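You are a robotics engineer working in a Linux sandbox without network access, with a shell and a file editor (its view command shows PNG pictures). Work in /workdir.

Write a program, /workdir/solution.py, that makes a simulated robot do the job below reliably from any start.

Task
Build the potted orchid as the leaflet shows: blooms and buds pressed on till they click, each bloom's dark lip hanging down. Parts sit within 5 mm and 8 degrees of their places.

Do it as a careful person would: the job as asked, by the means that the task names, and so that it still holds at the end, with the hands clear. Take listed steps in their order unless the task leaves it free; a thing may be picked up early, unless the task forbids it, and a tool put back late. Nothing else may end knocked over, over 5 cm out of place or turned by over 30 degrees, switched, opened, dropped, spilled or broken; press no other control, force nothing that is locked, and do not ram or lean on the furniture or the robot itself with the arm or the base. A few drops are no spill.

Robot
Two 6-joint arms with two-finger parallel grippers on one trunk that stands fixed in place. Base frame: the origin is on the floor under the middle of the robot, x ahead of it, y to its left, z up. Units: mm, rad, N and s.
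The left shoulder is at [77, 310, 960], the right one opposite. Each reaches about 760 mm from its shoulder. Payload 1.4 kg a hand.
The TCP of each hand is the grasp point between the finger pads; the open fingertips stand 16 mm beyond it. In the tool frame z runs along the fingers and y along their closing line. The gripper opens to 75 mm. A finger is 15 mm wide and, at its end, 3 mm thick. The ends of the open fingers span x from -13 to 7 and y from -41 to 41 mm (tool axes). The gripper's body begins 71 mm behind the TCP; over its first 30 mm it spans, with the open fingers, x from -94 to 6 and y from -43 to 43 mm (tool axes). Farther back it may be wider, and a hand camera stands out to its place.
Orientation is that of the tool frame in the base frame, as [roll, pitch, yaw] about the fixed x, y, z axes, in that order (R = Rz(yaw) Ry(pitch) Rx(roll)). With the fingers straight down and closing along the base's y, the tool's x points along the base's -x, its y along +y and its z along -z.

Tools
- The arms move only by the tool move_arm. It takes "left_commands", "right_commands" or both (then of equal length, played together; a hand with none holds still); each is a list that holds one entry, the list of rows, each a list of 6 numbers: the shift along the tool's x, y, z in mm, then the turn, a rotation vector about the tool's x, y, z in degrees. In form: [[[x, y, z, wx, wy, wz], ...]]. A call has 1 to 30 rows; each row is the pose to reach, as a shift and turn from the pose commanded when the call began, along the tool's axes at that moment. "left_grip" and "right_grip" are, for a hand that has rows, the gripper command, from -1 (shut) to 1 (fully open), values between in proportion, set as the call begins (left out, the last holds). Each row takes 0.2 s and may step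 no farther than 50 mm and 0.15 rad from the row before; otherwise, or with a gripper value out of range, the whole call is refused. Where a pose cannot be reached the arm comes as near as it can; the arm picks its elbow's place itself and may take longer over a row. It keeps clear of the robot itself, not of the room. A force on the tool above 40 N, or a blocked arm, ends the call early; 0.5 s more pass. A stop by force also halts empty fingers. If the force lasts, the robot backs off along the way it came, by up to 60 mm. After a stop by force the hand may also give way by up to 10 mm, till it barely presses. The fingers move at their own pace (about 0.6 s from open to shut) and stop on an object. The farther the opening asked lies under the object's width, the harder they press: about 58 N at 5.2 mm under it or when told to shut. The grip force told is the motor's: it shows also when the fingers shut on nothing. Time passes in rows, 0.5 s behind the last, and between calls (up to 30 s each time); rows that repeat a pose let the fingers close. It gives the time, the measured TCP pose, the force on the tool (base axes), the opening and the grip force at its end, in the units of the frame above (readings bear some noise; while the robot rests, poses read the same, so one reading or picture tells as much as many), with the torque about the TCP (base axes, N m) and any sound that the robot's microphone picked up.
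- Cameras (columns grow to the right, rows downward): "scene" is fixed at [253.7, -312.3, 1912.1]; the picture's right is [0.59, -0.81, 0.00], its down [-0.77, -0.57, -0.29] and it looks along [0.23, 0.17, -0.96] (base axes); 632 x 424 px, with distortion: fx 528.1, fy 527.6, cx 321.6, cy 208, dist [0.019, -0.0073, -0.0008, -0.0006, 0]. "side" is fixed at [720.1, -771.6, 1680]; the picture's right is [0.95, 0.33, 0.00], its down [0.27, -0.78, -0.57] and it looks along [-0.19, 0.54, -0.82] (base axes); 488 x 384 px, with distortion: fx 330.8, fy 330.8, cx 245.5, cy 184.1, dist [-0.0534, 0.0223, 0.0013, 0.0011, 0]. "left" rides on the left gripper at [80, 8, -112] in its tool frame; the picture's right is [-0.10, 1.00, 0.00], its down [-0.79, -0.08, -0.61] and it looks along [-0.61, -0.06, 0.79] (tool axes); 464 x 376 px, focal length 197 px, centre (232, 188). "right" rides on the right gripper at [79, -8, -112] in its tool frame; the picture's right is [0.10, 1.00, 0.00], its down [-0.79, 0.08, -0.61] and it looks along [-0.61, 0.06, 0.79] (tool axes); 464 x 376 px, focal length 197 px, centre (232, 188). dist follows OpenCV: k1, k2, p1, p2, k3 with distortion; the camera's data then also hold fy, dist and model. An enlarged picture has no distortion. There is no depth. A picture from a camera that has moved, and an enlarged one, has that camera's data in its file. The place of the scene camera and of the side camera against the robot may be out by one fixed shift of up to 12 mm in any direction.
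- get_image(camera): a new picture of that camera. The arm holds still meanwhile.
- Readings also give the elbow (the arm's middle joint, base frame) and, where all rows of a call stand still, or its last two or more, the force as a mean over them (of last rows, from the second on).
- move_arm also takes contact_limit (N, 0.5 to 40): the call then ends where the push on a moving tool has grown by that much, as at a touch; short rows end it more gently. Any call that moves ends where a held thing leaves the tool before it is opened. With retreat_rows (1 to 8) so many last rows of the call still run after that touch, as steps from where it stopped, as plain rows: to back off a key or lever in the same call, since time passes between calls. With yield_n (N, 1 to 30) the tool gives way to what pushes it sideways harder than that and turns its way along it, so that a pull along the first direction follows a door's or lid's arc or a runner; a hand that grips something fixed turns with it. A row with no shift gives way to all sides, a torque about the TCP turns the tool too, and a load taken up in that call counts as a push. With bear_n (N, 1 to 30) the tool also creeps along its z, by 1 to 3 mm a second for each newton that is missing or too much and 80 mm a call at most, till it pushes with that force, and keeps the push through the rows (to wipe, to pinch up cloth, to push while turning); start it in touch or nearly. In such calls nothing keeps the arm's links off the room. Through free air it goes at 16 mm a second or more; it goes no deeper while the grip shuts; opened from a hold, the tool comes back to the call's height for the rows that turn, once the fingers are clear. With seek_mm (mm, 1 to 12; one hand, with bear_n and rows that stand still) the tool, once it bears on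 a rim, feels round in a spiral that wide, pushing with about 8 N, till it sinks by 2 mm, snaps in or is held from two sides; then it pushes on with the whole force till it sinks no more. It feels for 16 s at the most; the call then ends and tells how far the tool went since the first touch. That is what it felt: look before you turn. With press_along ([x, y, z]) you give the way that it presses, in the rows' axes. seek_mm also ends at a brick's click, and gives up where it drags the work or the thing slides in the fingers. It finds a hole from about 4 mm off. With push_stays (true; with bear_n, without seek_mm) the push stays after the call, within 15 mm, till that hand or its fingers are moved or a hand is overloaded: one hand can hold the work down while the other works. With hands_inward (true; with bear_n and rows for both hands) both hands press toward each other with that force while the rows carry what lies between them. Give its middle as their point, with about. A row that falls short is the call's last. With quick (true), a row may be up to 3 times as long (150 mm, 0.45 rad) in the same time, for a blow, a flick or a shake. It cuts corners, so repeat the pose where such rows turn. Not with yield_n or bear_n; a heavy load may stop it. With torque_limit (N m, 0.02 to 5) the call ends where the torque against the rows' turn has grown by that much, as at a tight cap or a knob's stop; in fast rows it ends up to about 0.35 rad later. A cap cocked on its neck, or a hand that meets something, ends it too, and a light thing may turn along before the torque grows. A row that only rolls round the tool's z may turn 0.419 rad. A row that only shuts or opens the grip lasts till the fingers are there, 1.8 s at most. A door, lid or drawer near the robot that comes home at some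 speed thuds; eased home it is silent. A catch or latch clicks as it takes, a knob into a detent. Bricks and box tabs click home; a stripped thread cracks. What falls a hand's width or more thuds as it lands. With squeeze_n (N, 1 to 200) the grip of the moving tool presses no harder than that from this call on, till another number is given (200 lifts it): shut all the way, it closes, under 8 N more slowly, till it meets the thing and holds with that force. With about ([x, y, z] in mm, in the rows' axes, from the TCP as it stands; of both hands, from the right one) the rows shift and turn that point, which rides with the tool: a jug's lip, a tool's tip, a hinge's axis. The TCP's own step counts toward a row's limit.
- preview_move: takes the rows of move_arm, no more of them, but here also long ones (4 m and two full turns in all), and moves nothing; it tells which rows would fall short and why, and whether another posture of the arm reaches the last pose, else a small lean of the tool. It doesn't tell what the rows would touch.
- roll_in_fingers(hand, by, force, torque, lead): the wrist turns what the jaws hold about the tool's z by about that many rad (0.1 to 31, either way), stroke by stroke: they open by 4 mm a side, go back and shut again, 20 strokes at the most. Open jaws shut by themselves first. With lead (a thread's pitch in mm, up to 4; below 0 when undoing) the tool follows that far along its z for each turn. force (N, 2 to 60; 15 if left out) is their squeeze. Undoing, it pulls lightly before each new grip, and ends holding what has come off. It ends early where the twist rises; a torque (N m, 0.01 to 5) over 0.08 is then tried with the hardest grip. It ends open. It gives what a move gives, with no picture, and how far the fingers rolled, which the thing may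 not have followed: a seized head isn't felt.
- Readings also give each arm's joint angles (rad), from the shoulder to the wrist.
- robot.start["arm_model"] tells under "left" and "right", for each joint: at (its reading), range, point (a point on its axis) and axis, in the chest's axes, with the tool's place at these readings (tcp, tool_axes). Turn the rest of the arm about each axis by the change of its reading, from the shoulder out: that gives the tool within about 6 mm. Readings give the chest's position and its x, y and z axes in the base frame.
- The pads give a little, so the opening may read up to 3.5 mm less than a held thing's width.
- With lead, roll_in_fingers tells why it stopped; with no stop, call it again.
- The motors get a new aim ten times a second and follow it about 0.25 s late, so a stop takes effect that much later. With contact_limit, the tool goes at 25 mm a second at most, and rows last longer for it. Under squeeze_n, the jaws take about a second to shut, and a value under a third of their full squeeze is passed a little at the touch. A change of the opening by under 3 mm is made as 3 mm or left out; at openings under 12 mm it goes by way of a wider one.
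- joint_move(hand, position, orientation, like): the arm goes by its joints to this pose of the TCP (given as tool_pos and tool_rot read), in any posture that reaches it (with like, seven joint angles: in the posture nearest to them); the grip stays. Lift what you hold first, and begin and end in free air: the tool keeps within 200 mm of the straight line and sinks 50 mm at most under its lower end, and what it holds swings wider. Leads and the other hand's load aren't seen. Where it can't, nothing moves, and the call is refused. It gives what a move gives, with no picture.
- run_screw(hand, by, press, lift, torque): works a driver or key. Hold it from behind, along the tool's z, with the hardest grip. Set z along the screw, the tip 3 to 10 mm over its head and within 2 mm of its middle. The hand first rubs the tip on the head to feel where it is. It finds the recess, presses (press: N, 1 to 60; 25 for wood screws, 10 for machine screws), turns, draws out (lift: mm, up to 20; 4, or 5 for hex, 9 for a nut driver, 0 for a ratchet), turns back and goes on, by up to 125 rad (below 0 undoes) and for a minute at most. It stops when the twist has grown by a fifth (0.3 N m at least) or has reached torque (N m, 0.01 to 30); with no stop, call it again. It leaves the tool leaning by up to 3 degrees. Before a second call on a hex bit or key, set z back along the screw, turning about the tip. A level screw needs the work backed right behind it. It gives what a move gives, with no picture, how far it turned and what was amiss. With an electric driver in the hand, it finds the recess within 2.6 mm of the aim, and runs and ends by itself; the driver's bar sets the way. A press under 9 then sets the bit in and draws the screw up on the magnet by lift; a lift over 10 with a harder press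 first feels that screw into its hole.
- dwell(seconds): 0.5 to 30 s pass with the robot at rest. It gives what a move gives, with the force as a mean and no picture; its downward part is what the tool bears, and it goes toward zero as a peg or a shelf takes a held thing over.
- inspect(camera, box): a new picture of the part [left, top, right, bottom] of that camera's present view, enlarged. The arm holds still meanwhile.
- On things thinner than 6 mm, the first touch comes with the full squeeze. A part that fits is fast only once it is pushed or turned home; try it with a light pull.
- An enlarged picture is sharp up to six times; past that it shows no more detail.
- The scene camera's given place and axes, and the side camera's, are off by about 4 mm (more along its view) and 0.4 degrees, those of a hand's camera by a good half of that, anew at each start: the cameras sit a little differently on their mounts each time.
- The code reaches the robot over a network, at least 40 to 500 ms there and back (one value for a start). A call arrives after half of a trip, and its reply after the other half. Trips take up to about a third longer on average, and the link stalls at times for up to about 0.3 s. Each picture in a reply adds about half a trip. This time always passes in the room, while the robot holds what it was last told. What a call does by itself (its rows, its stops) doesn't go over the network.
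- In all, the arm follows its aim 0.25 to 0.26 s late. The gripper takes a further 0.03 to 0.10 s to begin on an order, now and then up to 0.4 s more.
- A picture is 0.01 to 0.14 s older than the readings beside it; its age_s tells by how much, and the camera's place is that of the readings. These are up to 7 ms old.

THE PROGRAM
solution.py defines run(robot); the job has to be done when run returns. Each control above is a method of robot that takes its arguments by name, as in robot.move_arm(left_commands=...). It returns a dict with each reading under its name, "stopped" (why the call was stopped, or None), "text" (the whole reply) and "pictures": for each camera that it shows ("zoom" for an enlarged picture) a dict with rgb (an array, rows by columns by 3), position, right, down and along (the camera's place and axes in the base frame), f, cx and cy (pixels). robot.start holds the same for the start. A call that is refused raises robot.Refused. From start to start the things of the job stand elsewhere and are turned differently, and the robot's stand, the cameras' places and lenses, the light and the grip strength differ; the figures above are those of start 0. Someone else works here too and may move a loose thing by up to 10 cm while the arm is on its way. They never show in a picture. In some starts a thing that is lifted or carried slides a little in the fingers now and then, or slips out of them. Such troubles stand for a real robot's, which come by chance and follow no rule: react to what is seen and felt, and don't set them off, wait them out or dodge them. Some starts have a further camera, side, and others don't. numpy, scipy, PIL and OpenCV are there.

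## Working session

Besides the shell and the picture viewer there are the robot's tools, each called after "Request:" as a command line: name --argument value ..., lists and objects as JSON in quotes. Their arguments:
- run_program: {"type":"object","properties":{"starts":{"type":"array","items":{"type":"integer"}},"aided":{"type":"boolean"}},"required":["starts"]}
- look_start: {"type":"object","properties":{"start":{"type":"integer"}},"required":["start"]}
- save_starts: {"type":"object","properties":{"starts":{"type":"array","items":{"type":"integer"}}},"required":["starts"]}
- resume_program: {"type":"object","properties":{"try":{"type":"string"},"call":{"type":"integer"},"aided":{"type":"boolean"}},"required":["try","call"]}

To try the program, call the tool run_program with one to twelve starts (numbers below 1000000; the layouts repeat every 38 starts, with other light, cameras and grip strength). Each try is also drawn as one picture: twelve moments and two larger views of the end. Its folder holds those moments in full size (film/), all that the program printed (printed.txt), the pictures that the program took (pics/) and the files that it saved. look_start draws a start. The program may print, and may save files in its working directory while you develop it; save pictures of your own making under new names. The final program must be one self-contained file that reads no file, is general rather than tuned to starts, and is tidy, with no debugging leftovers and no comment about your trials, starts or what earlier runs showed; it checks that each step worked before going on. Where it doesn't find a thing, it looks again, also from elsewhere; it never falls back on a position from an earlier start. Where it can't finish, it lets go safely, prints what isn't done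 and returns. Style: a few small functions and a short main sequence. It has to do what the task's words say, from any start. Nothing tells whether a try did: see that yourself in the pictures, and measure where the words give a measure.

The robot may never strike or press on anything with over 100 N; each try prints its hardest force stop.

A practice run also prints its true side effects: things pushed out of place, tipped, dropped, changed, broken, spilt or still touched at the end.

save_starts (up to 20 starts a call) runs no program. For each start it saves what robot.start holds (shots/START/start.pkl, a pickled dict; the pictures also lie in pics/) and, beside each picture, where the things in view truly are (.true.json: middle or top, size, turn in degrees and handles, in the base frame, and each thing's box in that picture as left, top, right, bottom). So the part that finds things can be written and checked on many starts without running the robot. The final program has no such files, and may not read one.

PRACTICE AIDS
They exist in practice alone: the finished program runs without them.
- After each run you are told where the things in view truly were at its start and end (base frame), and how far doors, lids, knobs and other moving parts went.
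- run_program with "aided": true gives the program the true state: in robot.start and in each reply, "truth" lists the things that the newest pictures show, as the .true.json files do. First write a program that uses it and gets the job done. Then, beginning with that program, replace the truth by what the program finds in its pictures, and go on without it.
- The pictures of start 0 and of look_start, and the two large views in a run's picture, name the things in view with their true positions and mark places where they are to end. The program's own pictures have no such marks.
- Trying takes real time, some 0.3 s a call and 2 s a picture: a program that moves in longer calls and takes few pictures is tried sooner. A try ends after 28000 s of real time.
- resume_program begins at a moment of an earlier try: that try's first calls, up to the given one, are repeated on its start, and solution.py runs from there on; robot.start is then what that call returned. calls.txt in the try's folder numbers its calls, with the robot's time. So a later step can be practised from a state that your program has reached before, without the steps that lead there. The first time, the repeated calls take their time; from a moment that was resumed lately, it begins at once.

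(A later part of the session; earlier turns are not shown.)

```bash
cd /workdir && cat dev/src/g_cell.py dev/src/h_plan.py
```

```text
# ---------------------------------------------------------------- the robot among the things

PARKS = np.array([(-0.6, -0.9, 2.3, 1.1, 1.57, 0), (0.25, -0.9, 2.3, 1.1, 1.57, 0)])
DOWNWARD = np.array([turn(Z, yaw) @ turn(Y, -tilt) @ turn(Y, 180) @ turn(Z, roll)
                     for yaw in range(-120, 121, 15) for tilt in range(4, 110, 12) for roll in range(-90, 91, 30)])


class Cell:
    """Both arms, the cameras and what is known about the things."""

    def __init__(self, robot):
        self.robot, self.arms = robot, [Arm(robot, side) for side in SIDES]
        self.lenses = {name: robot.start["pictures"][name] for name in ("scene", *SIDES)}
        self.whites = {name: grey_of(picture["rgb"]) for name, picture in self.lenses.items()}
        self.scene, self.table, self.things = camera_of(self.lenses["scene"]), None, []
        self.seated, self.done, self.stopovers = {}, set(), 0

    def all(self, kind):
        return [thing for thing in self.things if thing.kind == kind]

    def one(self, kind):
        if not self.all(kind):
            raise Trouble(f"the {kind} isn't in sight")
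        return self.all(kind)[0]

    @property
    def pot(self):
        return self.one("pot")

    @property
    def plant(self):
        return [self.pot, *self.seated.values()]

    def forget(self, thing):
        """Give up a thing that isn't where it was, with all that sits on it."""
        for part in [t for t in self.things if t.parent is thing]:
            self.forget(part)
        self.things.remove(thing)
        self.seated = {seat: part for seat, part in self.seated.items() if part is not thing}
        self.done &= set(self.seated)

    def other(self, arm):
        return self.arms[arm is self.arms[0]]

    def space(self, without=(), more=(), balls=None, margin=0.0):
        """The obstacles that no hand holds."""
        left_out = [arm.held for arm in self.arms] + list(without)
        return Space(self.table, [t for t in self.things if t not in left_out] + list(more), balls, margin)

    def around(self, arm, margin=0.0, *coming):
        """The obstacles for an arm, among them the other arm where it is and at joint angles that it is going to have."""
        other = self.other(arm)
        return self.space(balls=np.concatenate(other.balls(np.array([other.q, *coming]), load=other.load)), margin=margin)

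    def go(self, arm, q, margin=0.0, yields=True):
        """Travel to joint angles, around whatever is in the way; the other arm makes room if it may."""
        other = self.other(arm)
        yields = yields and travel(other.q, PARKS[0]) > 80
        if yields and Space(self.table, [], other.balls(other.q)[0]).clearance(arm.balls(q, load=arm.load), 60, False)[0] < 60:
            self.park(other)
        route = find_route(arm, self.around(arm, margin), q, 15)
        if route is None and yields:
            self.park(other)
        if route is None:
            route = find_route(arm, self.around(arm, margin), q, 300)
        if route is None:
            raise Trouble(f"the {arm.side} arm has no free way")
        arm.follow(paced(route), 0.2)

    def park(self, arm, which=0):
        if travel(arm.q, PARKS[which]) > 80:
            self.go(arm, PARKS[which], yields=False)

    def photo(self, arm, point, radius):
        """An enlarged view of a point's surroundings, from an arm's camera or else from the scene camera."""
        name = arm.side if arm else "scene"
        lens, c = self.lenses[name], apply(inv(arm.eye if arm else self.scene), point)
        size = np.array(lens["rgb"].shape[1::-1])
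        half = size / 2 * np.clip(2 * radius * lens["f"] / max(c[2], 1) / size[1], 1 / 6, 1)
        centre = np.clip(c[:2] / max(c[2], 1) * lens["f"] + [lens["cx"], lens["cy"]], half, size - half)
        picture = self.robot.inspect(camera=name, box=np.round(np.r_[centre - half, centre + half]).astype(int).tolist())["pictures"]["zoom"]
        if arm:
            arm.read = arm.nominal.inverse(camera_of(picture) @ inv(arm.given_mount))[0][0]
        view = View(picture, self.whites[name], arm.eye if arm else self.scene)
        view.doubt = view.doubt * (1 if arm else 2)
        for each in self.arms:
            view.cover_balls(each.balls(each.q)[0] + [0, 0, 0, 0.7 if each is arm else 3])
        if arm:
            view.hide(PALM, arm.T)
        return view

    def masked(self, view, thing):
        """A view with what other things hide of a thing left out."""
        view = view.copy()
        for other in self.things:
            near = np.linalg.norm(np.cross(other.middle - thing.middle, unit(thing.middle - view.camera[:3, 3])))
            if other is not thing and other.kind not in ("leaflet", "pad", "board") and near < thing.model.radius + other.model.radius + 10:
                view.cover(other.skin, other.model.spacing)
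        return view

    def estimate(self, thing, views, T=None):
        """A first guess of a thing's pose; how far off it may be depends on what holds the thing."""
        T, doubt = thing.T if T is None else T, (3, 5, thing.model.middle)
        if thing.kind == "pot":
            doubt = 3, (0.5, 0.5, 2), SOIL * Z
        elif thing.loose:
            doubt = 6, 7, thing.model.middle
        elif thing.kind in STEMS and thing in self.seated.values():
            doubt = 2.5, (1, 1, 4), STEMS[thing.kind][0]
        return Estimate(thing.model, T, leeway(T, *doubt), [self.masked(view, thing) for view in views])

    def survey(self):
        """Look over the table with the scene camera, and add what isn't known yet."""
        height, width = self.lenses["scene"]["rgb"].shape[:2]
        boxes = [[round(k) for k in (i * width / 3, j * height / 3, (i + 1) * width / 3, (j + 1) * height / 3)] for j in range(3) for i in range(3)]
        view = View(mosaic([self.robot.inspect(camera="scene", box=b)["pictures"]["zoom"] for b in boxes]), self.whites["scene"], self.scene)
        for arm in self.arms:
            view.cover_balls(arm.balls(arm.q)[0] + [0, 0, 0, 8])
        if self.table is None:
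            self.table, self.things = find_table(view), [find_leaflet(view)]
        find_things(view, self.things, self.table)
        for pot in self.all("pot"):
            if pot.T[0, 0] < 0:
                pot.T = pot.T @ turn(Z, 180)

    def viewpoints(self, arm, point, ahead, space, room=ROOM):
        """Joint angles from which an arm has a point at that place in its tool frame, and the lines of sight."""
        poses = shift(*point) @ DOWNWARD @ shift(*-np.asarray(ahead, float))
        qs, margin = arm.kin.inverse(poses)
        poses, qs = poses[margin > 0.1], qs[margin > 0.1]
        free = space.room(arm, poses, arm.width, arm.load, room) >= room
        return qs[free], unit(point - (poses[free] @ arm.mount)[:, :3, 3])


def solve_calibration(cell, sightings, fingers, seen):
    """The arms' errors and the pot's pose that best explain the pictures of the pot and of the fingers."""
    own_spread = np.r_[np.full(6, 0.04), 0.002, np.full(3, 1.6), np.full(3, 0.005), np.full(3, 2.0), np.full(3, 0.002)]
    spread = np.r_[own_spread, own_spread, 10, 10, 4, 0.003, 0.003, 0.03, 1, 1, 0.3, 0.001, 0.001, 0.005]

    def adopt(p):
        for arm, own in zip(cell.arms, p[:38].reshape(2, 19)):
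            arm.offsets, arm.backlash, arm.mount = own[:6], own[6], arm.given_mount @ untwist(own[7:13])
            foot = arm.kin.points[0]
            arm.kin.base = untwist(p[38:44]) @ shift(*foot) @ untwist(own[13:]) @ shift(*-foot)
        cell.pot.T = seen @ untwist(p[44:])

    def misses(p):
        adopt(p * spread)
        terms = [p]
        for arm in cell.arms:
            qs = [read + arm.offsets + arm.backlash * way * np.eye(6)[0] for read, way, _, _ in sightings[arm.side]]
            for T, (_, _, M, root) in zip(arm.kin.chain(qs)[0] if qs else (), sightings[arm.side]):
                terms.append(root @ twist(inv(T @ arm.mount @ M) @ cell.pot.T))
            terms += [root @ twist(inv(arm.mount @ M)) for M, root in fingers[arm.side]]
        return np.concatenate(terms)

    adopt(least_squares(misses, np.zeros(len(spread)), loss="soft_l1", f_scale=3, max_nfev=12).x * spread)


def in_camera(estimate):
    """An estimate's pose in its one camera's frame, and the root of its information matrix."""
    return inv(estimate.views[0].camera) @ estimate.T, np.linalg.cholesky(inv(estimate.covariance)).T


def sight_pot(cell, arm, doubt):
    view, pot = cell.photo(arm, apply(cell.pot.T, SOIL * Z), 65 + doubt), cell.pot
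    view.doubt = np.array([0.5, 0.5, 0.5, 0.0015, 0.0015, 0.0015])
    view = cell.masked(view, pot)
    T = slide(view, pot.model, pot.T, doubt, np.arange(-3, 4) * doubt / 30)
    found, = fit([Estimate(pot.model, T, leeway(T, 25, 6, SOIL * Z), [view])], (20, 14, 10, 6, 4, 3, 3))
    return [(arm.read, arm.way, *in_camera(found))] if found.share > 0.6 else []


def sight_fingers(cell, arm):
    """Pictures of an arm's own fingertips against a bare part of the table."""
    spots = box(cell.table[0, 0] + np.arange(100, 500, 40), np.linspace(cell.table[0, 1] + 70, cell.table[1, 1] - 70, 26), [TABLE])
    taken = cKDTree(np.concatenate([t.model.skin(12) @ t.T[:3, :3].T + t.T[:3, 3] for t in cell.things])[:, :2]).query(spots[:, :2])[0]
    spot = spots[np.argmax(np.minimum(taken, 120) - 0.1 * np.linalg.norm(spots - arm.kin.points[0], axis=1))]
    qs, _ = cell.viewpoints(arm, spot, -arm.mount[:3, 3] * 1.2, cell.around(arm), 40)
    cell.go(arm, qs[travel(qs, arm.q).argmin()])
    found = []
    for width in (60, 25):
        arm.grip(width)
        view = cell.photo(arm, apply(arm.T, -5 * Z), 0.45 * width + 15)
        view.rgb, view.doubt = view.rgb / np.percentile(view.rgb, 90, axis=(0, 1)).astype(np.float32), view.doubt / 4
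        view.depth[:] = FAR
        estimate, = fit([Estimate(gripper_model(arm.width), arm.T, leeway(arm.T, 4, 1), [view])], (24, 16, 10, 6, 4, 3))
        found += [in_camera(estimate)] if estimate.share > 0.6 else []
    return found


def calibrate(cell):
    """Find how far the arms and cameras are off their readings, by looking at the pot from many postures."""
    sightings, fingers, seen = {side: [] for side in SIDES}, {side: [] for side in SIDES}, cell.pot.T
    for arm in cell.arms:
        visited = [PARKS[0]]
        for i in range(14):
            known = len(sightings[arm.side])
            margin, ahead = (45, 240) if known < 3 else (15, (110, 200)[i % 2])
            qs, sights = cell.viewpoints(arm, apply(cell.pot.T, SOIL * Z), (15, 0, ahead), cell.around(arm, margin))
            qs = qs[sights[:, 2] < -0.55]
            if known < 8 and len(qs):
                novelty = np.linalg.norm((qs[:, None] - visited) * [3, 1.5, 1.5, 1.5, 1.5, 0.7], axis=2).min(1)
                visited.append(qs[novelty.argmax() if known else np.abs(qs[:, 3:] - [0, 1.57, 0]).sum(1).argmin()])
                cell.go(arm, visited[-1], margin)
                sightings[arm.side] += sight_pot(cell, arm, 70 if known < 2 else 40 if known < 4 else 12)
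                solve_calibration(cell, sightings, fingers, seen)
        if len(sightings[arm.side]) < 6:
            raise Trouble(f"the {arm.side} camera doesn't find the pot")
        fingers[arm.side] = sight_fingers(cell, arm)
        solve_calibration(cell, sightings, fingers, seen)
        cell.park(arm)
    error = (cell.pot.T - seen)[:2, 3]
    cell.scene, cell.table = shift(*error) @ cell.scene, cell.table + error
    for thing in cell.things:
        if thing is not cell.pot:
            thing.T = shift(*error) @ thing.T


# ---------------------------------------------------------------- where the parts belong

class Seat:
    """A part's pose in the part that takes it. It goes in by depth against that part's z; the hand may leave it short by slack."""

    def __init__(self, kind, base, T, depth, slack):
        self.kind, self.base, self.T, self.depth, self.slack = kind, base, T, depth, slack
        self.variants = np.array([T @ turn(Z, roll) for roll in range(0, 360, 20 if kind == "bud" else 360)])

    def offset(self, thing, base):
        """How far a thing is out of this seat: across (mm), along (mm) and in angle (degrees)."""
        T = inv(base.T) @ thing.T
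        miss = T[:3, 3] - self.T[:3, 3]
        return np.hypot(*miss[:2]), miss[2], angle(T[:3, 2], Z) if self.kind == "bud" else gap(T, self.T)[1]


def leaflet_steps():
    """The seats in the leaflet's order: long leaves, short leaves, then each spike with its blooms and its bud."""
    floor = shift(z=SOIL - SLOT_DEPTH)
    seats = [Seat(kind, "pot", floor @ turn(Z, heading) @ shift(out), SLOT_DEPTH, 14)
             for kind, heading, out in (("long leaf", 90, 34), ("long leaf", -90, 34), ("short leaf", 0, 28), ("short leaf", 180, 28))]
    for spike, y in ("tall spike", 14), ("short spike", -14):
        seats.append(Seat(spike, "pot", floor @ frame(-X, -Y, y * Y), SLOT_DEPTH, 3))
        seats += [Seat("bloom" if root else "bud", spike, shift(x, y, COLLAR), PEG_TIP - COLLAR, 4.2) for x, y, root in PEGS[spike]]
    return seats


SLOT_DEPTH = 35.0
SEATS = leaflet_steps()


def finished_plant(T):
    """The pot at T and all parts as they will sit in it."""
    parts = [Thing("pot", T)]
    for seat in SEATS:
        parts.append(Thing(seat.kind, seat.T, next(part for part in parts if part.kind == seat.base)))
    return parts


# ---------------------------------------------------------------- choosing grasps and places

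BACK_OFF = 40.0  # mm from which the fingers come straight to a grasp
LIFT = 35.0 * Z
HOVER = 20.0  # mm short of its hole at which a part is first looked at
PINCH_ROOM = 18.0  # mm by which the fingers open wider than what they pinch
POT_ROOM = 14.0  # mm kept free beside the pot's way


def grip_sites(kind):
    """Where the fingers can hold a thing: middle, closing direction, width, and how much less it is liked."""
    if kind == "bloom":
        return [((0, 0, 13.5), (np.cos(a), np.sin(a), 0), 44.5, 0) for a in np.radians(range(0, 180, 10))]
    if kind == "bud":
        rolled = [(np.sin(a), np.cos(a), 0) for a in np.radians([0, 15, -15, 30, -30])]
        return [((0, 0, z), y, width, cost + abs(y[0])) for y in rolled for z, width, cost in ((17, 15.4, 0), (7, 10, 0.3))]
    if "leaf" in kind:
        rib, normal, half = BLADES[kind]
        return ([((0, 0, 33), Y, 14, 0), ((0, 0, 31), X, 5, 0.3)] + [(rib[i], Y, 2 * half[i], 0.5) for i in (5, 6, 7)]
                + [(rib[i] + Y * side * (half[i] - 8), normal[i], 2.5, 0.4 + i / 20) for i in (3, 5, 7) for side in (1, -1)])
    stem, sites = STEMS[kind], [((0, 39, 0), X, 10, 0.5)]
    for i in range(8, 130, 8):
        across = np.cross(unit(stem[i + 1] - stem[i - 1]), Z)
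        sites += [(stem[i], across * np.cos(a) + Z * np.sin(a), 6, abs(i - 45) / 60 + abs(a)) for a in np.radians([0, 20, -20, 40, -40])]
    return sites + [((x, y, 2), (np.cos(a), np.sin(a), 0), 9.5, np.hypot(x, y) / 150)
                    for x, y, _ in PEGS[kind] for a in np.radians(range(0, 180, 15))]


class Grasps:
    """Tool poses in a thing's frame that hold it, with the fingers' width, their opening before and after, and a cost."""

    def __init__(self, kind):
        rows = [(frame(y, X if abs(y[0]) < 0.9 else Z, c) @ turn(Z, a) @ turn(X, flip) @ shift(-1.5, 0, -depth), w, cost + (depth > 8) * 0.3)
                for c, y, w, cost in grip_sites(kind) for a in range(0, 360, 6) for flip in (90, -90) for depth in (11.5, 7)]
        T, width, cost = (np.array(v) for v in zip(*rows))
        tree, keep = cKDTree(MODELS[kind].skin(1.2)), np.flatnonzero((np.abs(T[:, 2, 2]) > 0.45) | (kind not in STEMS))
        for back, wider, least in (0, 1, -0.6), (0, 15, 2.5), (12, 15, 2.5), (25, 15, 2.5):
            parts = np.array_split(keep, len(keep) // 1000 + 1)
            keep = np.concatenate([k[gap_to(tree, carry(T[k] @ shift(z=-back), hand_balls(width[k] + wider)), 3).min(1) > least] for k in parts])
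        self.T, self.width, self.cost = T[keep], width[keep], cost[keep]
        self.opening, self.release = self.width + 15, np.maximum(self.width + 9, 14)
        if kind == "bloom":
            self.cost += np.arccos(-self.T[:, 2, 2].clip(-1, 1))


grasps_of = functools.lru_cache(None)(Grasps)


class Station:
    """Poses, any of which will do, at which a hand takes or leaves a thing; the way out from there, and the obstacles."""

    def __init__(self, poses, away, space):
        self.poses, self.away, self.space = np.reshape(poses, (-1, 4, 4)), away, space

    def crowding(self, arm, poses, openings):
        """For tool poses there: a cost for lack of room, infinite where the hand can't come and go."""
        cost, left = np.zeros(len(poses)), np.arange(len(poses))
        for out, back, least in (0, 0, -2.6), (0, BACK_OFF, 4), (1, 0, 2), (0, 4, 0), (0, 18, 1.5), (0.5, 0, 1):
            if len(left) and (self.away.any() or not out):
                room = self.space.room(arm, shift(*out * self.away) @ poses[left] @ shift(z=-back), openings[left], enough=least + 4)
                cost[left] += np.where(room > least, (least + 4 - room) / 8, np.inf)
                left = left[room > least]
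        return cost


def seat_station(table, seat, plant):
    """Where a hand leaves a part in its seat, on a plant built so far."""
    base, short = next(part for part in plant if part.kind == seat.base), seat.slack / 2
    return Station(base.T @ shift(z=short) @ seat.variants, base.T[:3, 2] * (seat.depth - short + HOVER), Space(table, plant))


def strain(arm, poses):
    """For tool poses: a cost for being near the end of the arm's reach, infinite beyond."""
    margin = arm.kin.inverse(poses)[1].reshape(poses.shape[:-2])
    return np.where(margin > 0.05, 4 * np.maximum(0.3 - margin, 0), np.inf)


def rank(arm, cost, stops, wanted=1):
    """Costs of options that each take the hand to some stops (station, tool poses, openings), the cheapest few at least."""
    cost = cost + sum(strain(arm, poses) for _, poses, _ in stops)
    order, total = np.argsort(cost, kind="stable")[:np.isfinite(cost).sum()], np.full(len(cost), np.inf)
    for i in range(0, len(order), 100):
        part = order[i:i + 100]
        if (total < cost[part[0]] + 0.4).sum() >= wanted:
            break
        total[part] = cost[part]
        for station, poses, openings in stops:
            part = part[np.isfinite(total[part])]
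            total[part] += station.crowding(arm, poses[part], np.broadcast_to(openings, len(cost))[part])
    return total


def rank_grasps(arm, kind, start=None, goal=None, wanted=1):
    """For each grasp, the cost of taking a thing at one station and of leaving it at another; either may be left out."""
    grasps, n = grasps_of(kind), len(goal.poses) if goal else 1
    k = np.tile(np.arange(len(grasps.T)), n)
    stops = [(start, start.poses @ grasps.T[k], grasps.opening[k])] if start else []
    stops += [(goal, (goal.poses[:, None] @ grasps.T).reshape(-1, 4, 4), grasps.release[k])] if goal else []
    return rank(arm, grasps.cost[k], stops, wanted).reshape(n, -1).min(0)


def cheapest(arms, costs):
    """Cost, arm and number of the best option, given a function that tells an arm's costs."""
    options = [(np.r_[costs(arm), np.inf], arm) for arm in arms]
    return min(((cost.min(), arm, cost.argmin()) for cost, arm in options), key=lambda option: option[0])


def best_grasp(cell, thing, goal, arms=None):
    start = Station(thing.T, LIFT * thing.loose, cell.space(without=[thing]))
    return cheapest(arms or cell.arms, lambda arm: rank_grasps(arm, thing.kind, start, goal))


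def best_pose(cell, poses, cost, opening, space):
    """The arm and the one of some tool poses that suit best."""
    cost, arm, k = cheapest(cell.arms, lambda arm: rank(arm, cost, [(Station(poses, 0 * Z, space), poses, opening)]))
    if np.isinf(cost):
        raise Trouble("no hand gets to where it should press")
    return arm, poses[k]


def resting_places(cell, thing, shunned, rng):
    """Poses in which a thing could be laid down clear of all else, of the boards and of some shunned points."""
    others = [t for t in cell.things if t is not thing and t.kind not in ("pad", "leaflet")]
    tree = cKDTree(np.concatenate([t.skin for t in others] + [shunned])[:, :2])
    paper = cKDTree(cell.all("leaflet")[0].skin)
    up, low, high = LAID[thing.kind], cell.table[0] + 40, (700, cell.table[1, 1] - 40)
    poses = np.array([shift(*rng.uniform(low, high), 0) @ level(up, rng.uniform(0, 360)) @ shift(*-thing.model.middle) for _ in range(6000)])
    points = apply(poses, thing.model.skin(9))
    points[..., 2] += TABLE - points[..., 2].min()
    free = inside(cell.table, points).min(1) > 25
    if "spike" not in thing.kind:
        free &= ground(cell.things, points, 6).max(1) == ground(cell.things, points, -6).min(1)
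    free[free] = tree.query(points[free][..., :2], distance_upper_bound=20)[0].min(1) > 18
    free[free] = paper.query(points[free], distance_upper_bound=50)[0].min(1) > 45
    return np.array([settle(thing.kind, T, cell.things) for T in poses[free][:1200]]).reshape(-1, 4, 4)


def handiness(arm, places, kind, costs, rng):
    """For resting poses of one tilt: how well an arm gets there with some of the grasps that have a finite cost (0: not at all)."""
    grasps, which = grasps_of(kind), np.flatnonzero(np.isfinite(costs))
    balls = carry(places[0] @ grasps.T[which], hand_balls(grasps.opening[which]))
    which = which[(balls[..., 2] - balls[..., 3]).min(1, initial=FAR) > apply(places[0], MODELS[kind].vertices)[:, 2].min() + 0.5]
    if not len(which):
        return np.zeros(len(places))
    which = which[np.argsort(costs[which] + rng.exponential(0.7, len(which)))[:70]]
    return np.exp(-costs[which] - 2 * strain(arm, places[:, None] @ grasps.T[which])).sum(1)


def find_stopover(cell, thing, goal, shunned=np.zeros((0, 3)), future=()):
    """A station to lay a thing down at, from which it can go on to a goal, or at least is easier to take. future: parts to come."""
    rng, kind = np.random.default_rng(cell.stopovers), thing.kind
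    cell.stopovers += 1
    places = resting_places(cell, thing, np.concatenate([shunned] + [part.skin for part in future]), rng)
    if not len(places):
        raise Trouble(f"there is no room to lay down a {kind}")
    now, later = cell.space(without=[thing]), cell.space(without=[thing], more=future)
    start = Station(thing.T, LIFT, now)
    there = sum(handiness(arm, places, kind, rank_grasps(arm, kind, start, wanted=300), rng) for arm in cell.arms)
    for aim in goal, None:
        costs = [rank_grasps(arm, kind, goal=aim, wanted=300) if aim else grasps_of(kind).cost for arm in cell.arms]
        score = np.minimum(there, 0.3) * np.sqrt(sum(handiness(arm, places, kind, cost, rng) for arm, cost in zip(cell.arms, costs)))
        for T in places[np.argsort(-score)[:min(15, (score > 0).sum())]]:
            stopover, onward = Station(T, LIFT, now), Station(T, LIFT, later)
            if all(cheapest(cell.arms, lambda arm: rank_grasps(arm, kind, a, b))[0] < np.inf for a, b in ((start, stopover), (onward, aim))):
                return stopover
    raise Trouble(f"no hand gets hold of a {kind}")


@functools.lru_cache(None)
def pinch_poses(kind):
    """Tool poses, in the frame of a bloom or bud on its peg, with a finger before it and one behind the peg; their costs and span."""
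    top = MODELS[kind].vertices[:, 2].max() + 2
    rows = [(shift(z=top / 2 - 3.5) @ turn(Z, heading) @ turn(X, 90 + tilt) @ turn(Z, roll) @ shift(z=tilt / 20 - 11) @ turn(Z, flip) @ shift(-1.5),
             tilt / 12 + abs(roll) / 10) for heading in range(0, 360, 5) for tilt in (0, 7, 14) for roll in (0, -7, 7) for flip in (0, 180)]
    return *(np.array(v) for v in zip(*rows)), top + 7


def clear_pinches(table, kind, T, rest):
    """The pinches of a part seated at T that keep the hand off the rest of the plant, and their costs."""
    poses, cost, span = pinch_poses(kind)
    poses, space = T @ poses, Space(table, rest)
    keep = np.flatnonzero(poses[:, 2, 2] < 0.2)
    for wider, back, least in (3, 0, -1), (PINCH_ROOM, 0, 1.5), (PINCH_ROOM, 16, 1.5), (PINCH_ROOM, 32, 2):
        keep = keep[space.clearance(carry(poses[keep] @ shift(z=-back), hand_balls(span + wider)), 3, False) > least] if len(keep) else keep
    return poses[keep], cost[keep]


def pot_path(start, end):
    """Poses on the pot's way to its place; the last stretch goes straight toward the robot."""
    before = shift(np.clip(start[0, 3] - end[0, 3], 0, 25)) @ end
    legs = [(A, B, int(max(np.array(gap(A, B)) / (5, 3))) + 1) for A, B in ((start, before), (before, end))]
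    return np.array([between(A, B, (i + 1) / n) for A, B, n in legs for i in range(n)])


def pot_track(start, end):
    """Points that the pot's sides sweep over on its way."""
    sides = [apply(turn(Z, a), box([50.5], np.linspace(-50.5, 50.5, 15), [0])) for a in range(0, 360, 90)]
    return apply(pot_path(start, end), np.concatenate(sides)).reshape(-1, 3)


def in_track(thing, track):
    return cKDTree(track[:, :2]).query(apply(thing.T, thing.model.skin(5))[:, :2], distance_upper_bound=POT_ROOM)[0].min() < POT_ROOM


def choose_pot_place(cell):
    """Where the pot can be dragged to so that the arms reach to pinch every peg, with few things in the way."""
    plant = finished_plant(shift(z=TABLE))
    pegs = [clear_pinches(cell.table, part.kind, part.T, plant[:i]) for i, part in enumerate(plant) if part.kind in ("bloom", "bud")]
    nearest = max([apply(rack.T, rack.model.vertices)[:, 0].max() for rack in cell.all("rack")] + [cell.table[0, 0] + 120]) + 58
    near = [t for t in cell.things if t.loose and np.linalg.norm(t.middle - cell.pot.middle) < 300 + t.model.radius]

    @functools.lru_cache(None)
    def reach(x, y, yaw):
        T = shift(x, y) @ turn(Z, yaw)
        return min(max((arm.kin.inverse(T @ poses)[1] - 0.03 * cost).max() for arm in cell.arms) for poses, cost in pegs)

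    def merit(x, y, yaw):
        track = pot_track(cell.pot.T, shift(x, y, TABLE) @ turn(Z, yaw))
        if (ground(cell.things, track, 4) > TABLE).any():
            return -1
        effort = sum(0.02 + 0.04 * ("spike" in t.kind) for t in near if in_track(t, track)) + abs(y - cell.pot.T[1, 3]) / 1e4 + abs(yaw) / 1e3
        return min(reach(x, y, yaw - 2.5), reach(x, y, yaw + 2.5), 0.2) - effort

    x, y, yaw = max(box(max(nearest, 430) + np.arange(0, 80, 18), range(-90, 50, 15), range(-10, 11, 5)), key=lambda place: merit(*place))
    return shift(x, y, TABLE) @ turn(Z, yaw)
```

```bash
cd /workdir && cat dev/src/i_look.py
```

```text
# ---------------------------------------------------------------- looking closely

SURE, SEEN = 0.7, 0.42  # shares of a thing's outline that a picture has to bear out
STAND_OFF = 70.0


def coarse(view, factor):
    small = copy.copy(view)
    size = (view.shape[1] // factor, view.shape[0] // factor)
    whole = np.s_[:size[1] * factor, :size[0] * factor]
    small.rgb = cv2.resize(view.rgb[whole], size, interpolation=cv2.INTER_AREA)
    small.depth = cv2.resize(view.depth[whole], size, interpolation=cv2.INTER_NEAREST)
    small.f, small.centre, small.shape = view.f / factor, (view.centre + 0.5) / factor - 0.5, size[::-1]
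    small.maps, small.blur = {}, 0.5
    return small


def refine(estimates):
    """Fit from coarse to fine."""
    sharp = [e.views for e in estimates]
    for e in estimates:
        e.views = [coarse(view, int(np.clip(round(view.scale(apply(e.T, e.model.middle)) / 1.6), 1, 6))) for view in e.views]
    fit(estimates, (10, 7, 4))
    moved = [view.camera for view in estimates[0].views]
    for e, views in zip(estimates, sharp):
        e.views = views
    return fit(estimates, (8, 5, 4, 3), moved)


def other_guesses(cell, view, thing):
    """Poses worth trying for a thing that isn't quite where it was expected."""
    if isinstance(thing.parent, Arm):
        pads = thing.parent.T @ shift(z=9)
        return [slide(view, thing.model, pads @ turn(Y, pivot) @ inv(pads) @ thing.T, 18) for pivot in (0, -15, 15, -32, 32)]
    T = slide(view, thing.model, thing.T, 25)
    if not thing.loose:
        return [T]
    slid = apply(T, thing.model.middle)
    resting = guesses(view, [thing.kind], thing.middle, 30)[:4] if thing.kind not in STEMS else []
    return ([shift(*view.at_height(view.project(slid), thing.middle[2]) - slid) @ T]
            + [along_sight(view, kind, U, cell.things) for _, kind, U in resting])


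def locate(cell, things, views):
    """Set the poses of things, bases first, from some views; tell whether they show them all."""
    found = refine([cell.estimate(thing, views) for thing in things])
    if min(e.share for e in found) < SURE:
        starts = []
        for thing, first in zip(things, found):
            poses = other_guesses(cell, cell.masked(views[0], thing), thing) if first.share < SURE else []
            others = [refine([cell.estimate(thing, views, T)])[0] for T in poses]
            starts.append(max([first] + others, key=lambda e: e.share + 0.08 * (e is first)))
        if starts != found:
            found = refine([cell.estimate(thing, views, e.T) for thing, e in zip(things, starts)])
    for thing, e in zip(things, found):
        if e.share > SEEN:
            thing.T = e.T
    return all(e.share > SEEN for e in found)


def look(cell, arms, things, point, radius):
    """Locate things near a point as the first arm has to reach them; a second camera tells how they lie to each other."""
    views = [cell.photo(arm, point, radius) for arm in arms]
    for view, doubt in zip(views, (0.2, 2)):
        view.doubt = view.doubt * doubt
    return locate(cell, things, views)


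def examine(cell, arm, thing, P):
    """Locate a loose thing from aside and then from short of the tool pose P."""
    space, last = cell.space(), P @ shift(-8, 0, -STAND_OFF)
    focus = apply(P, 9 * Z) if thing.kind in STEMS else thing.middle
    qs, sights = cell.viewpoints(arm, focus, (15, 0, 110), space)
    if not len(qs):
        raise Trouble(f"the {arm.side} camera can't get near a {thing.kind}")
    if space.room(arm, last[None], arm.width)[0] > 10:
        end, sight = arm.joints(last), unit(focus - (last @ arm.mount)[:3, 3])
    else:
        k = (travel(qs, arm.joints(P)) + 1000 * (sights[:, 2] > -0.6)).argmin()
        end, sight = qs[k], sights[k]
    cost = 0.3 * travel(qs, arm.q) + travel(qs, end) + 3000 * np.maximum(sights @ sight - 0.83, 0) + 2000 * np.maximum(sights[:, 2] + 0.6, 0)
    views = []
    for q in qs[cost.argmin()], end:
        cell.go(arm, q)
        views.insert(0, cell.photo(arm, focus, min(thing.model.radius + 18, 85)))
    if not locate(cell, [thing], views):
        cell.forget(thing)
        raise Trouble(f"a {thing.kind} isn't where it was")


def visible(eyes, points, balls):
    """The share of the points that each eye sees past the balls."""
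    rays = eyes[:, None] - points
    offsets = balls[:, :3] - points[:, None]
    along = np.einsum("epk,pbk->epb", unit(rays), offsets)
    blocked = (along > 6) & (along < np.linalg.norm(rays, axis=2)[..., None]) & (np.sum(offsets ** 2, 2) - along ** 2 < (balls[:, 3] + 1) ** 2)
    return 1 - blocked.any(2).mean(1)


def watch(cell, arm, points, axis, slant):
    """Bring a camera to where it sees some points past the other hand, at about that cosine to an axis. Tell if it got there."""
    worker, focus = cell.other(arm), points.mean(0)
    near = [t for t in cell.plant if np.linalg.norm(t.middle - focus) < t.model.radius + 80]
    balls = np.concatenate([worker.balls(worker.q)[0]] + [thing_balls(t.model, t.T, 2.5) for t in near])
    space, options = cell.around(arm), []
    for ahead in (90, 170, 280):
        qs, sights = cell.viewpoints(arm, focus, (15, 0, ahead), space, 20)
        alike = np.abs(sights @ unit(focus - worker.eye[:3, 3]))
        options += zip(ahead / 250 + 3 * (np.abs(sights @ axis) - slant) ** 2 + alike ** 4 + travel(qs, arm.q) / 1500, qs)
    options = sorted(options, key=lambda option: option[0])[:240]
    if not options:
        return False
    cost, qs = (np.array(v) for v in zip(*options))
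    eyes = (arm.kin.chain(qs)[0] @ arm.mount)[:, :3, 3]
    cost += 4 - 4 * np.concatenate([visible(part, points, balls) for part in np.array_split(eyes, len(eyes) // 30 + 1)])
    for q in qs[np.argsort(cost)[:12:5]]:
        with contextlib.suppress(Trouble):
            cell.go(arm, q, yields=False)
            return True
    return False


def search(cell):
    """Fold the arms back and find anew what lies on the table. What isn't seen is taken to lie where it was."""
    unseen = None
    for which in range(len(PARKS)):
        for arm in cell.arms:
            cell.park(arm, which)
        if unseen is None:
            unseen = [t for t in cell.things if t.loose or t.kind == "pot" and not cell.seated]
            cell.things = [t for t in cell.things if t not in unseen]
        cell.survey()
        if all(len(cell.all(kind)) == n for kind, n in COUNTS.items() if not unseen or kind not in FIXTURES):
            break
    for thing in unseen:
        alike = cell.all(thing.kind)
        if len(alike) < COUNTS[thing.kind] and all(np.linalg.norm(t.middle - thing.middle) > 30 for t in alike):
            cell.things.append(thing)


def sweep(cell, kind):
    """Look over the table with the hands' cameras, from the pot outward, until loose things of a kind turn up."""
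    spots = box(cell.table[0, 0] + np.array([80, 250, 420]), np.linspace(cell.table[0, 1] + 90, cell.table[1, 1] - 90, 7), [TABLE])
    for spot in spots[np.argsort(np.linalg.norm(spots - cell.pot.middle, axis=1))]:
        arm = cell.arms[int(spot[1] < 0)]
        qs, sights = cell.viewpoints(arm, spot, (70, 0, 230), cell.space(), 30)
        if len(qs):
            cell.go(arm, qs[(sights[:, 2] + travel(qs, arm.q) / 5000).argmin()])
            find_things(cell.photo(arm, spot, 130), cell.things, cell.table)
        found = [t for t in cell.all(kind) if t.loose]
        if found:
            return found
    raise Trouble(f"no {kind} is left on the table")
```

```bash
cd /workdir && cat dev/src/j_hand.py dev/src/k_main.py; cat dev/mock.py
```

```text
# ---------------------------------------------------------------- taking things and laying them down

GRIP_FORCES = {"bloom": 20, "bud": 25, "long leaf": 35, "short leaf": 35, "tall spike": 45, "short spike": 45}


def come_in(arm, P):
    """Bring the fingers from their back-off to the tool pose P."""
    arm.approach(P @ shift(z=-20), -12 * P[:3, 2], 1.3, 10 * Z, 3)
    arm.enter(P, P[:3, 2])


def grasp(cell, arm, thing, k):
    """Shut the fingers on a thing with one of its grasps."""
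    grasps = grasps_of(thing.kind)
    P = thing.T @ grasps.T[k]
    arm.grip(grasps.opening[k])
    cell.go(arm, arm.joints(P @ shift(z=-BACK_OFF)))
    come_in(arm, P)
    arm.grip(0, GRIP_FORCES[thing.kind])
    if not -7 < arm.width - grasps.width[k] < 4:
        arm.grip(grasps.opening[k])
        arm.back_off(BACK_OFF)
        raise Trouble(f"the fingers missed a {thing.kind}")
    arm.take(thing)
    thing.local = shift(y=-apply(thing.local, apply(grasps.T[k], 9 * Z))[1]) @ thing.local


def check_hold(cell, arm):
    """See how the thing lies in the hand, or that it is gone."""
    thing = arm.held
    if not look(cell, [arm], [thing], apply(arm.T, 12 * Z), min(thing.model.radius + 18, 70)):
        arm.let_go(arm.width + 15)
        cell.forget(thing)
        raise Trouble(f"a {thing.kind} isn't in the hand")


def pick_up(cell, thing, goal):
    """Lift a thing with a grasp that suits a goal. Return the arm, or None if a close look shows that there is no such grasp."""
    cost, arm, k = best_grasp(cell, thing, goal)
    if cost < np.inf:
        examine(cell, arm, thing, thing.T @ grasps_of(thing.kind).T[k])
        cost, arm, k = best_grasp(cell, thing, goal, [arm])
    if cost == np.inf:
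        return None
    grasp(cell, arm, thing, k)
    arm.straight(shift(*LIFT) @ arm.aim, 5.0)
    check_hold(cell, arm)
    return arm


def release(cell, arm, base=None):
    """Open as far as there is room, and draw back."""
    openings = np.maximum(arm.width + np.array([20, 16, 11]), 14)
    room = cell.space().clearance(carry(np.tile(arm.T, (3, 1, 1)), hand_balls(openings)), 2, False)
    arm.let_go(openings[room.argmax()], base)
    arm.back_off(BACK_OFF)


def lay_down(cell, arm, T):
    """Lay the held thing down at a pose, or as near above it as the hand can go."""
    cell.go(arm, arm.joints(shift(*LIFT) @ T @ inv(arm.held.local)))
    check_hold(cell, arm)
    P = T @ inv(arm.held.local)
    balls = carry(P[None], hand_balls(arm.width + 12))[0]
    sunk = (ground(cell.things, balls[:, :3]) + balls[:, 3] - balls[:, 2]).max()
    arm.enter(shift(z=max(sunk, 0) + 0.5) @ P, -Z)
    release(cell, arm)


def move_aside(cell, thing, goal, *limits):
    """Lay a thing down where it is easier to take on to a goal."""
    stopover = find_stopover(cell, thing, goal, *limits)
    arm = pick_up(cell, thing, stopover)
    if arm:
        lay_down(cell, arm, stopover.poses[0])


def fetch(cell, kind, goal):
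    """Take a loose thing of a kind so that it can go to a goal, by way of stopovers if need be. Return the arm."""
    for _ in range(6):
        things = [t for t in cell.all(kind) if t.loose] or sweep(cell, kind)
        costs = [best_grasp(cell, t, goal)[0] + np.linalg.norm(t.middle - goal.poses[0, :3, 3]) / 600 for t in things]
        if min(costs) < np.inf:
            arm = pick_up(cell, things[np.argmin(costs)], goal)
            if arm:
                return arm
        else:
            move_aside(cell, min(things, key=lambda t: best_grasp(cell, t, None)[0]), goal)
    raise Trouble(f"no grasp takes a {kind} to its place")


# ---------------------------------------------------------------- moving the pot

POT_GRIPS = [(shift(z=SOIL - 5) @ turn(Z, yaw) @ turn(Y, 180 - tilt) @ shift(-1, 0, -15), 53.5 if yaw % 180 else 65.5)
             for yaw in range(0, 360, 90) for tilt in range(-5, 46, 10)]  # fingertips in two opposite slots, and their opening


def clear_away(cell, place, track):
    """Move aside what lies in the pot's track, or without a track, what would be out of reach beside the plant."""
    plant = finished_plant(place)
    for thing in [t for t in cell.things if t.loose]:
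        last = max(i for i, seat in enumerate(SEATS) if seat.kind == thing.kind)
        future = plant[:last + 1]
        for _ in range(3):
            later = Station(thing.T, LIFT, cell.space(without=[thing], more=future))
            if len(track):
                if not in_track(thing, track):
                    break
            elif cheapest(cell.arms, lambda arm: rank_grasps(arm, thing.kind, later))[0] < np.inf:
                break
            move_aside(cell, thing, seat_station(cell.table, SEATS[last], future), track, future)


def choose_pot_grip(cell, path):
    """The arm, grip and opening that take the pot farthest along a path, and that part of the path."""
    space, options = cell.space(without=[cell.pot]), []
    for arm in cell.arms:
        for grip, opening in POT_GRIPS:
            poses = np.r_[[shift(z=30) @ cell.pot.T, cell.pot.T], path] @ grip
            margin = np.where(space.room(arm, poses, opening) > 8, arm.kin.inverse(poses)[1], 0)
            n = np.r_[margin > 0.08, False].argmin()
            options.append((n + margin[:n].min(initial=1), arm, grip, opening, path[:max(n - 2, 0)]))
    _, arm, grip, opening, stretch = max(options, key=lambda option: option[0])
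    if not len(stretch):
        raise Trouble("no hand can move the pot")
    return arm, grip, opening, stretch


def sight_soil(cell, arms):
    if not look(cell, arms, [cell.pot], apply(cell.pot.T, SOIL * Z), 70):
        raise Trouble("the pot isn't where it was")


def drag_pot(cell, path):
    """Hook the fingertips into two slots, and slide the pot along a path as far as that grip allows."""
    pot = cell.pot
    arm, grip, opening, path = choose_pot_grip(cell, path)
    cell.park(cell.other(arm))
    arm.grip(opening)
    cell.go(arm, arm.joints(shift(z=28) @ pot.T @ grip))
    for height in 14, 9:
        sight_soil(cell, [arm])
        arm.approach(shift(z=height) @ pot.T @ grip, 10 * Z, 0.8, 15 * Z, 3)
    try:
        arm.enter(pot.T @ grip, -Z)
        arm.grip(0, 40)
        if abs(arm.width - opening + 3.5) > 2.5:
            raise Trouble("the fingertips missed the pot's slots")
        held = inv(arm.T) @ pot.T
        arm.follow(arm.joints(shift(z=2) @ path @ inv(held)))
        for _ in range(5):
            pot.T = settle("pot", frame(Z, (arm.T @ held)[:3, 0], (arm.T @ held)[:3, 3]), [])
            sight_soil(cell, [arm])
            held, behind = inv(arm.T) @ pot.T, twist(inv(pot.T) @ path[-1]) * [1, 1, 0, 0, 0, 1]
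            if np.hypot(*behind[:2]) < 3 and abs(behind[5]) < 0.025:
                break
            arm.straight(pot.T @ untwist(0.9 * behind) @ inv(pot.T) @ arm.aim, 3.0)
    finally:
        arm.straight(arm.T)
        arm.grip(opening)
        arm.straight(shift(z=35) @ arm.aim, 5.0)
    sight_soil(cell, [arm])


def place_pot(cell):
    """Bring the pot to where both hands can work on the whole plant."""
    place = choose_pot_place(cell)
    clear_away(cell, place, pot_track(cell.pot.T, place))
    for _ in range(5):
        if np.less(gap(cell.pot.T, place), (7, 3)).all():
            return
        drag_pot(cell, pot_path(cell.pot.T, place))
    raise Trouble("the pot doesn't get to its place")


# ---------------------------------------------------------------- putting parts in

def mouth(seat, base):
    """The frame at which a part first meets its seat; z is the way out."""
    return base.T @ shift(*seat.T[:3, 3] + seat.depth * Z)


def watch_seat(cell, arm, seat):
    M = mouth(seat, cell.one(seat.base))
    heights, slant = ([4, 22], 0.6) if seat.base == "pot" else ([-6, 7], 0.1)
    return watch(cell, arm, apply(M, box([-4, 4], [-4, 4], heights)), M[:3, 2], slant)


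def sight_seat(cell, arms, seat, thing):
    """Locate a part and what takes it; tell whether both are seen."""
    base = cell.one(seat.base)
    point = (mouth(seat, base)[:3, 3] + (thing.T[:3, 3] if seat.base == "pot" else thing.middle)) / 2
    return look(cell, arms, [base, thing], point + (12 * Z if seat.base == "pot" else 0), 75 if seat.base == "pot" else 48)


def choose_variant(cell, arm, seat):
    """The way round in which the held part goes into its seat most easily."""
    base, space = cell.one(seat.base), cell.space()
    poses = [base.T @ shift(z=height) @ seat.variants @ inv(arm.held.local) for height in (seat.slack, seat.depth + HOVER)]
    room = np.minimum(*[space.room(arm, T, arm.width + 11, enough=8) for T in poses])
    merit = room - 2 * np.minimum(strain(arm, poses[0]), 2) - travel(arm.kin.inverse(poses[1])[0], arm.q) / 400
    if room[merit.argmax()] < -3:
        raise Trouble(f"the {seat.kind} lies badly in the hand")
    return seat.variants[merit.argmax()]


def work_in(cell, arms, seat, variant):
    """Work the held part into its seat by short pushes, looking after each."""
    arm, base = arms[0], cell.one(seat.base)
    last, stuck = np.inf, 0
    for _ in range(16):
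        if not sight_seat(cell, arms, seat, arm.held):
            raise Trouble(f"the {seat.kind} or the {seat.base} isn't seen at the seat")
        across, along, degrees = seat.offset(arm.held, base)
        stuck, last, inside_by = stuck + 1 if along > last - 0.7 else 0, along, seat.depth - along
        if along < seat.slack and across < 3 and degrees < 4.5 + stuck or inside_by > 12 and stuck > 1:
            return
        way, seated = base.T[:3, 2], base.T @ variant @ inv(arm.held.local)
        lined_up = across < 3 if inside_by > 3 else across < 1.3 and degrees < 4 and inside_by > -6
        if lined_up and stuck < 3:
            step = 15 if inside_by > 4 and seat.base == "pot" else 4.5 + 1.5 * stuck - min(inside_by, 0)
            arm.wiggle(shift(*way * max(along - step, seat.slack / 2 - 3 - 2 * stuck)) @ seated, way, 1.2 + 0.3 * stuck, 2)
        else:
            arm.approach(shift(*way * (seat.depth + 2)) @ seated, 10 * way, 0.7, arm.held.local[:3, 3], 3)
            last, stuck = np.inf, 0
    raise Trouble(f"the {seat.kind} doesn't go in")


def put_in(cell, arm, seat, engaged=False):
    """Take the held part to its seat, unless it is engaged there already; work it in while the other camera watches, and let go."""
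    thing, base, helper = arm.held, cell.one(seat.base), cell.other(arm)
    variant = choose_variant(cell, arm, seat)
    if not engaged:
        cell.go(arm, arm.joints(base.T @ shift(z=seat.depth + HOVER) @ variant @ inv(thing.local)))
    arms = [arm, helper] if watch_seat(cell, helper, seat) else [arm]
    try:
        work_in(cell, arms, seat, variant)
    except Trouble:
        arm.straight(shift(*base.T[:3, 2] * max(seat.depth + HOVER - seat.offset(thing, base)[1], 0)) @ arm.aim)
        raise
    release(cell, arm, base)
    cell.seated[seat] = thing
    return arms


def check_seat(cell, arms, seat):
    """How far a part is out of its seat (across, along, degrees), seen from where the cameras are or else from elsewhere."""
    thing = cell.seated[seat]
    for arm in None, *cell.arms:
        if arm is None or watch_seat(cell, arm, seat):
            if sight_seat(cell, [arm] if arm else arms, seat, thing):
                offset = seat.offset(thing, thing.parent)
                if offset[0] < 5 and offset[1] < seat.depth:
                    return offset
    cell.forget(thing)
    raise Trouble(f"the {seat.kind} isn't in its seat")


def regrip(cell, seat):
    """Take hold of a part that sits askew or short, and work it in again."""
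    thing = cell.seated[seat]
    cost, arm, k = best_grasp(cell, thing, None)
    if cost == np.inf:
        raise Trouble(f"no hand gets at the {seat.kind} in its seat")
    source = arm.source
    grasp(cell, arm, thing, k)
    arm.source = source
    del cell.seated[seat]
    return put_in(cell, arm, seat, engaged=True)


def press_down(cell, seat, effort):
    """Push a leaf home with the shut fingertips on the top of its tang."""
    thing = cell.seated[seat]
    poses = shift(*apply(thing.T, (2, 0, 44))) @ DOWNWARD @ shift(-1, 0, -16)
    arm, P = best_pose(cell, poses, np.where(poses[:, 2, 2] < -0.75, 4 + 4 * poses[:, 2, 2], np.inf), 0, cell.space())
    arm.grip(0, 20)
    cell.go(arm, arm.joints(P @ shift(z=-BACK_OFF)))
    come_in(arm, P)
    arm.straight(shift(z=-seat.offset(thing, thing.parent)[1] - 16 - 15 * effort) @ P, 3.0)
    arm.straight(P, 6.0)
    arm.back_off(BACK_OFF)
    arm.grip(50)
    thing.local = seat.T
    return [arm]


def pinch(cell, seat, effort):
    """Squeeze a bloom or bud onto its peg, harder and harder till it clicks. Return the arm, and whether the click was heard."""
    thing = cell.seated[seat]
    spike, opening = thing.parent, pinch_poses(seat.kind)[2] + PINCH_ROOM
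    poses, cost = clear_pinches(cell.table, seat.kind, spike.T @ seat.T, [t for t in cell.plant if t is not thing])
    arm, P = best_pose(cell, poses, cost + effort * np.random.default_rng(effort).random(len(cost)), opening, cell.space())
    on_spike = inv(spike.T) @ P
    arm.grip(opening)
    cell.go(arm, arm.joints(P @ shift(z=-BACK_OFF)))
    sight_seat(cell, [arm], seat, thing)
    come_in(arm, spike.T @ on_spike)
    arm.heard = ""
    for force in 34, 45, 58:
        if "snap" not in arm.heard:
            arm.grip(0, force)
    clicked = "snap" in arm.heard
    arm.grip(opening)
    arm.back_off(BACK_OFF)
    if clicked:
        thing.local = shift(z=-seat.offset(thing, spike)[1]) @ thing.local
    return [arm], clicked


# ---------------------------------------------------------------- the job

def prepare(cell):
    for arm in cell.arms:
        arm.follow(paced([arm.q, PARKS[0]]), 0.2)
    search(cell)


def build_step(cell, seat):
    """Put a part into its seat, and see to it till it is home and straight."""
    arms, clicked = cell.arms[:1], False
    if seat not in cell.seated:
        arms = put_in(cell, fetch(cell, seat.kind, seat_station(cell.table, seat, cell.plant)), seat)
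    for effort in range(5):
        _, along, degrees = check_seat(cell, arms, seat)
        if degrees > 7.5 or along > 3.5 and seat.kind in STEMS:
            arms = regrip(cell, seat)
        elif seat.base != "pot" and not clicked and (effort < 2 or along > 1.2):
            arms, clicked = pinch(cell, seat, effort)
        elif "leaf" in seat.kind and along > 2.5:
            arms = press_down(cell, seat, effort)
        else:
            cell.done.add(seat)
            return
    raise Trouble(f"the {seat.kind} doesn't sit right")


def recover(cell):
    """After a step has gone wrong: put back what a hand still holds, and see where things are now."""
    for arm in cell.arms:
        if arm.held:
            with contextlib.suppress(Trouble):
                check_hold(cell, arm)
                lay_down(cell, arm, arm.source)
    search(cell)


def attempt(cell, step, *details, tries=4):
    """Do a step, starting it afresh if it goes wrong. Tell whether it was done."""
    for i in range(tries):
        try:
            if i or any(arm.held for arm in cell.arms):
                recover(cell)
            step(cell, *details)
            return True
        except (Trouble, cell.robot.Refused) as trouble:
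            print(f"{step.__name__}: {trouble}")
    return False


def make_room(cell):
    clear_away(cell, cell.pot.T, np.zeros((0, 3)))


def withdraw(cell):
    for arm in cell.arms:
        cell.park(arm)


def run(robot):
    cell = Cell(robot)
    prepare(cell)
    if attempt(cell, calibrate):
        attempt(cell, place_pot)
        attempt(cell, make_room, tries=2)
        for seat in SEATS:
            if any(part.kind == seat.base for part in cell.plant):
                attempt(cell, build_step, seat)
    attempt(cell, withdraw)
    undone = [f"{seat.kind} on the {seat.base}" for seat in SEATS if seat not in cell.done]
    print("Not done: " + ", ".join(undone) if undone else "The orchid is built.")
"""Kinematic dry run with blank hand pictures: python dev/mock.py START (scene tiles from runs/013)"""
import sys,pickle,runpy,os,copy,glob,numpy as np
from scipy.spatial.transform import Rotation
g=runpy.run_path('/workdir/solution.py'); globals().update({k:v for k,v in g.items() if not k.startswith('__') and k!='print'})
class Mock:
    class Refused(Exception): pass
    def __init__(s,n):
        s.start=pickle.load(open(f'/workdir/shots/{n}/start.pkl','rb')); s.K={d:Kinematics(s.start,d) for d in SIDES}; s.n=0; s.w={d:75 for d in SIDES}
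        s.T={d:s.K[d].forward(np.array(s.start[d+'_joint angles'])[Kinematics.JOINTS]) for d in SIDES}; s.k=0
        s.tiles=pickle.load(open(glob.glob(f'/workdir/runs/013_start{n}/log.pkl')[0],'rb'))['tiles']
    def r(s,pics={}):
        r={k:v for k,v in s.start.items()}; r['pictures']=pics; r['text']='chest'; s.n+=1
        for d in SIDES: r[d+'_joint angles']=np.insert(s.K[d].inverse(s.T[d])[0][0],2,0).tolist(); r[d+'_width']=s.w[d]
        return r
    def move_arm(s,**k):
        for d in SIDES:
            if d+'_commands' in k:
                rows=np.array(k[d+'_commands'][0]); assert len(rows)<=30; T0=P=s.T[d]
                if d+'_grip' in k: s.w[d]=37.5*(1+k[d+'_grip'])
                for row in rows:
                    T=T0@untwist(row*[1,1,1,*[np.pi/180]*3]); a,b=gap(P,T)
                    if a>50 or b>8.59: raise s.Refused(f'step {a} {b}')
                    if s.K[d].inverse(T)[1][0]<0: print('unreachable',d,T[:3,3])
                    P=T
                s.T[d]=P
        return s.r()
    def inspect(s,camera,box):
        h,w=s.start['pictures'][camera]['rgb'].shape[:2]; assert 0<=box[0]<box[2]<=w and 0<=box[1]<box[3]<=h,box
        if camera=='scene' and box[2]-box[0] in (w//3,w//3+1): s.k+=1; return s.r({'zoom':s.tiles[(s.k-1)%9]})
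        return s.r({'zoom':s.start['pictures'][camera]})
os.chdir('/tmp'); m=Mock(sys.argv[1]); g['run'](m); print('ok',m.n,'calls')
```

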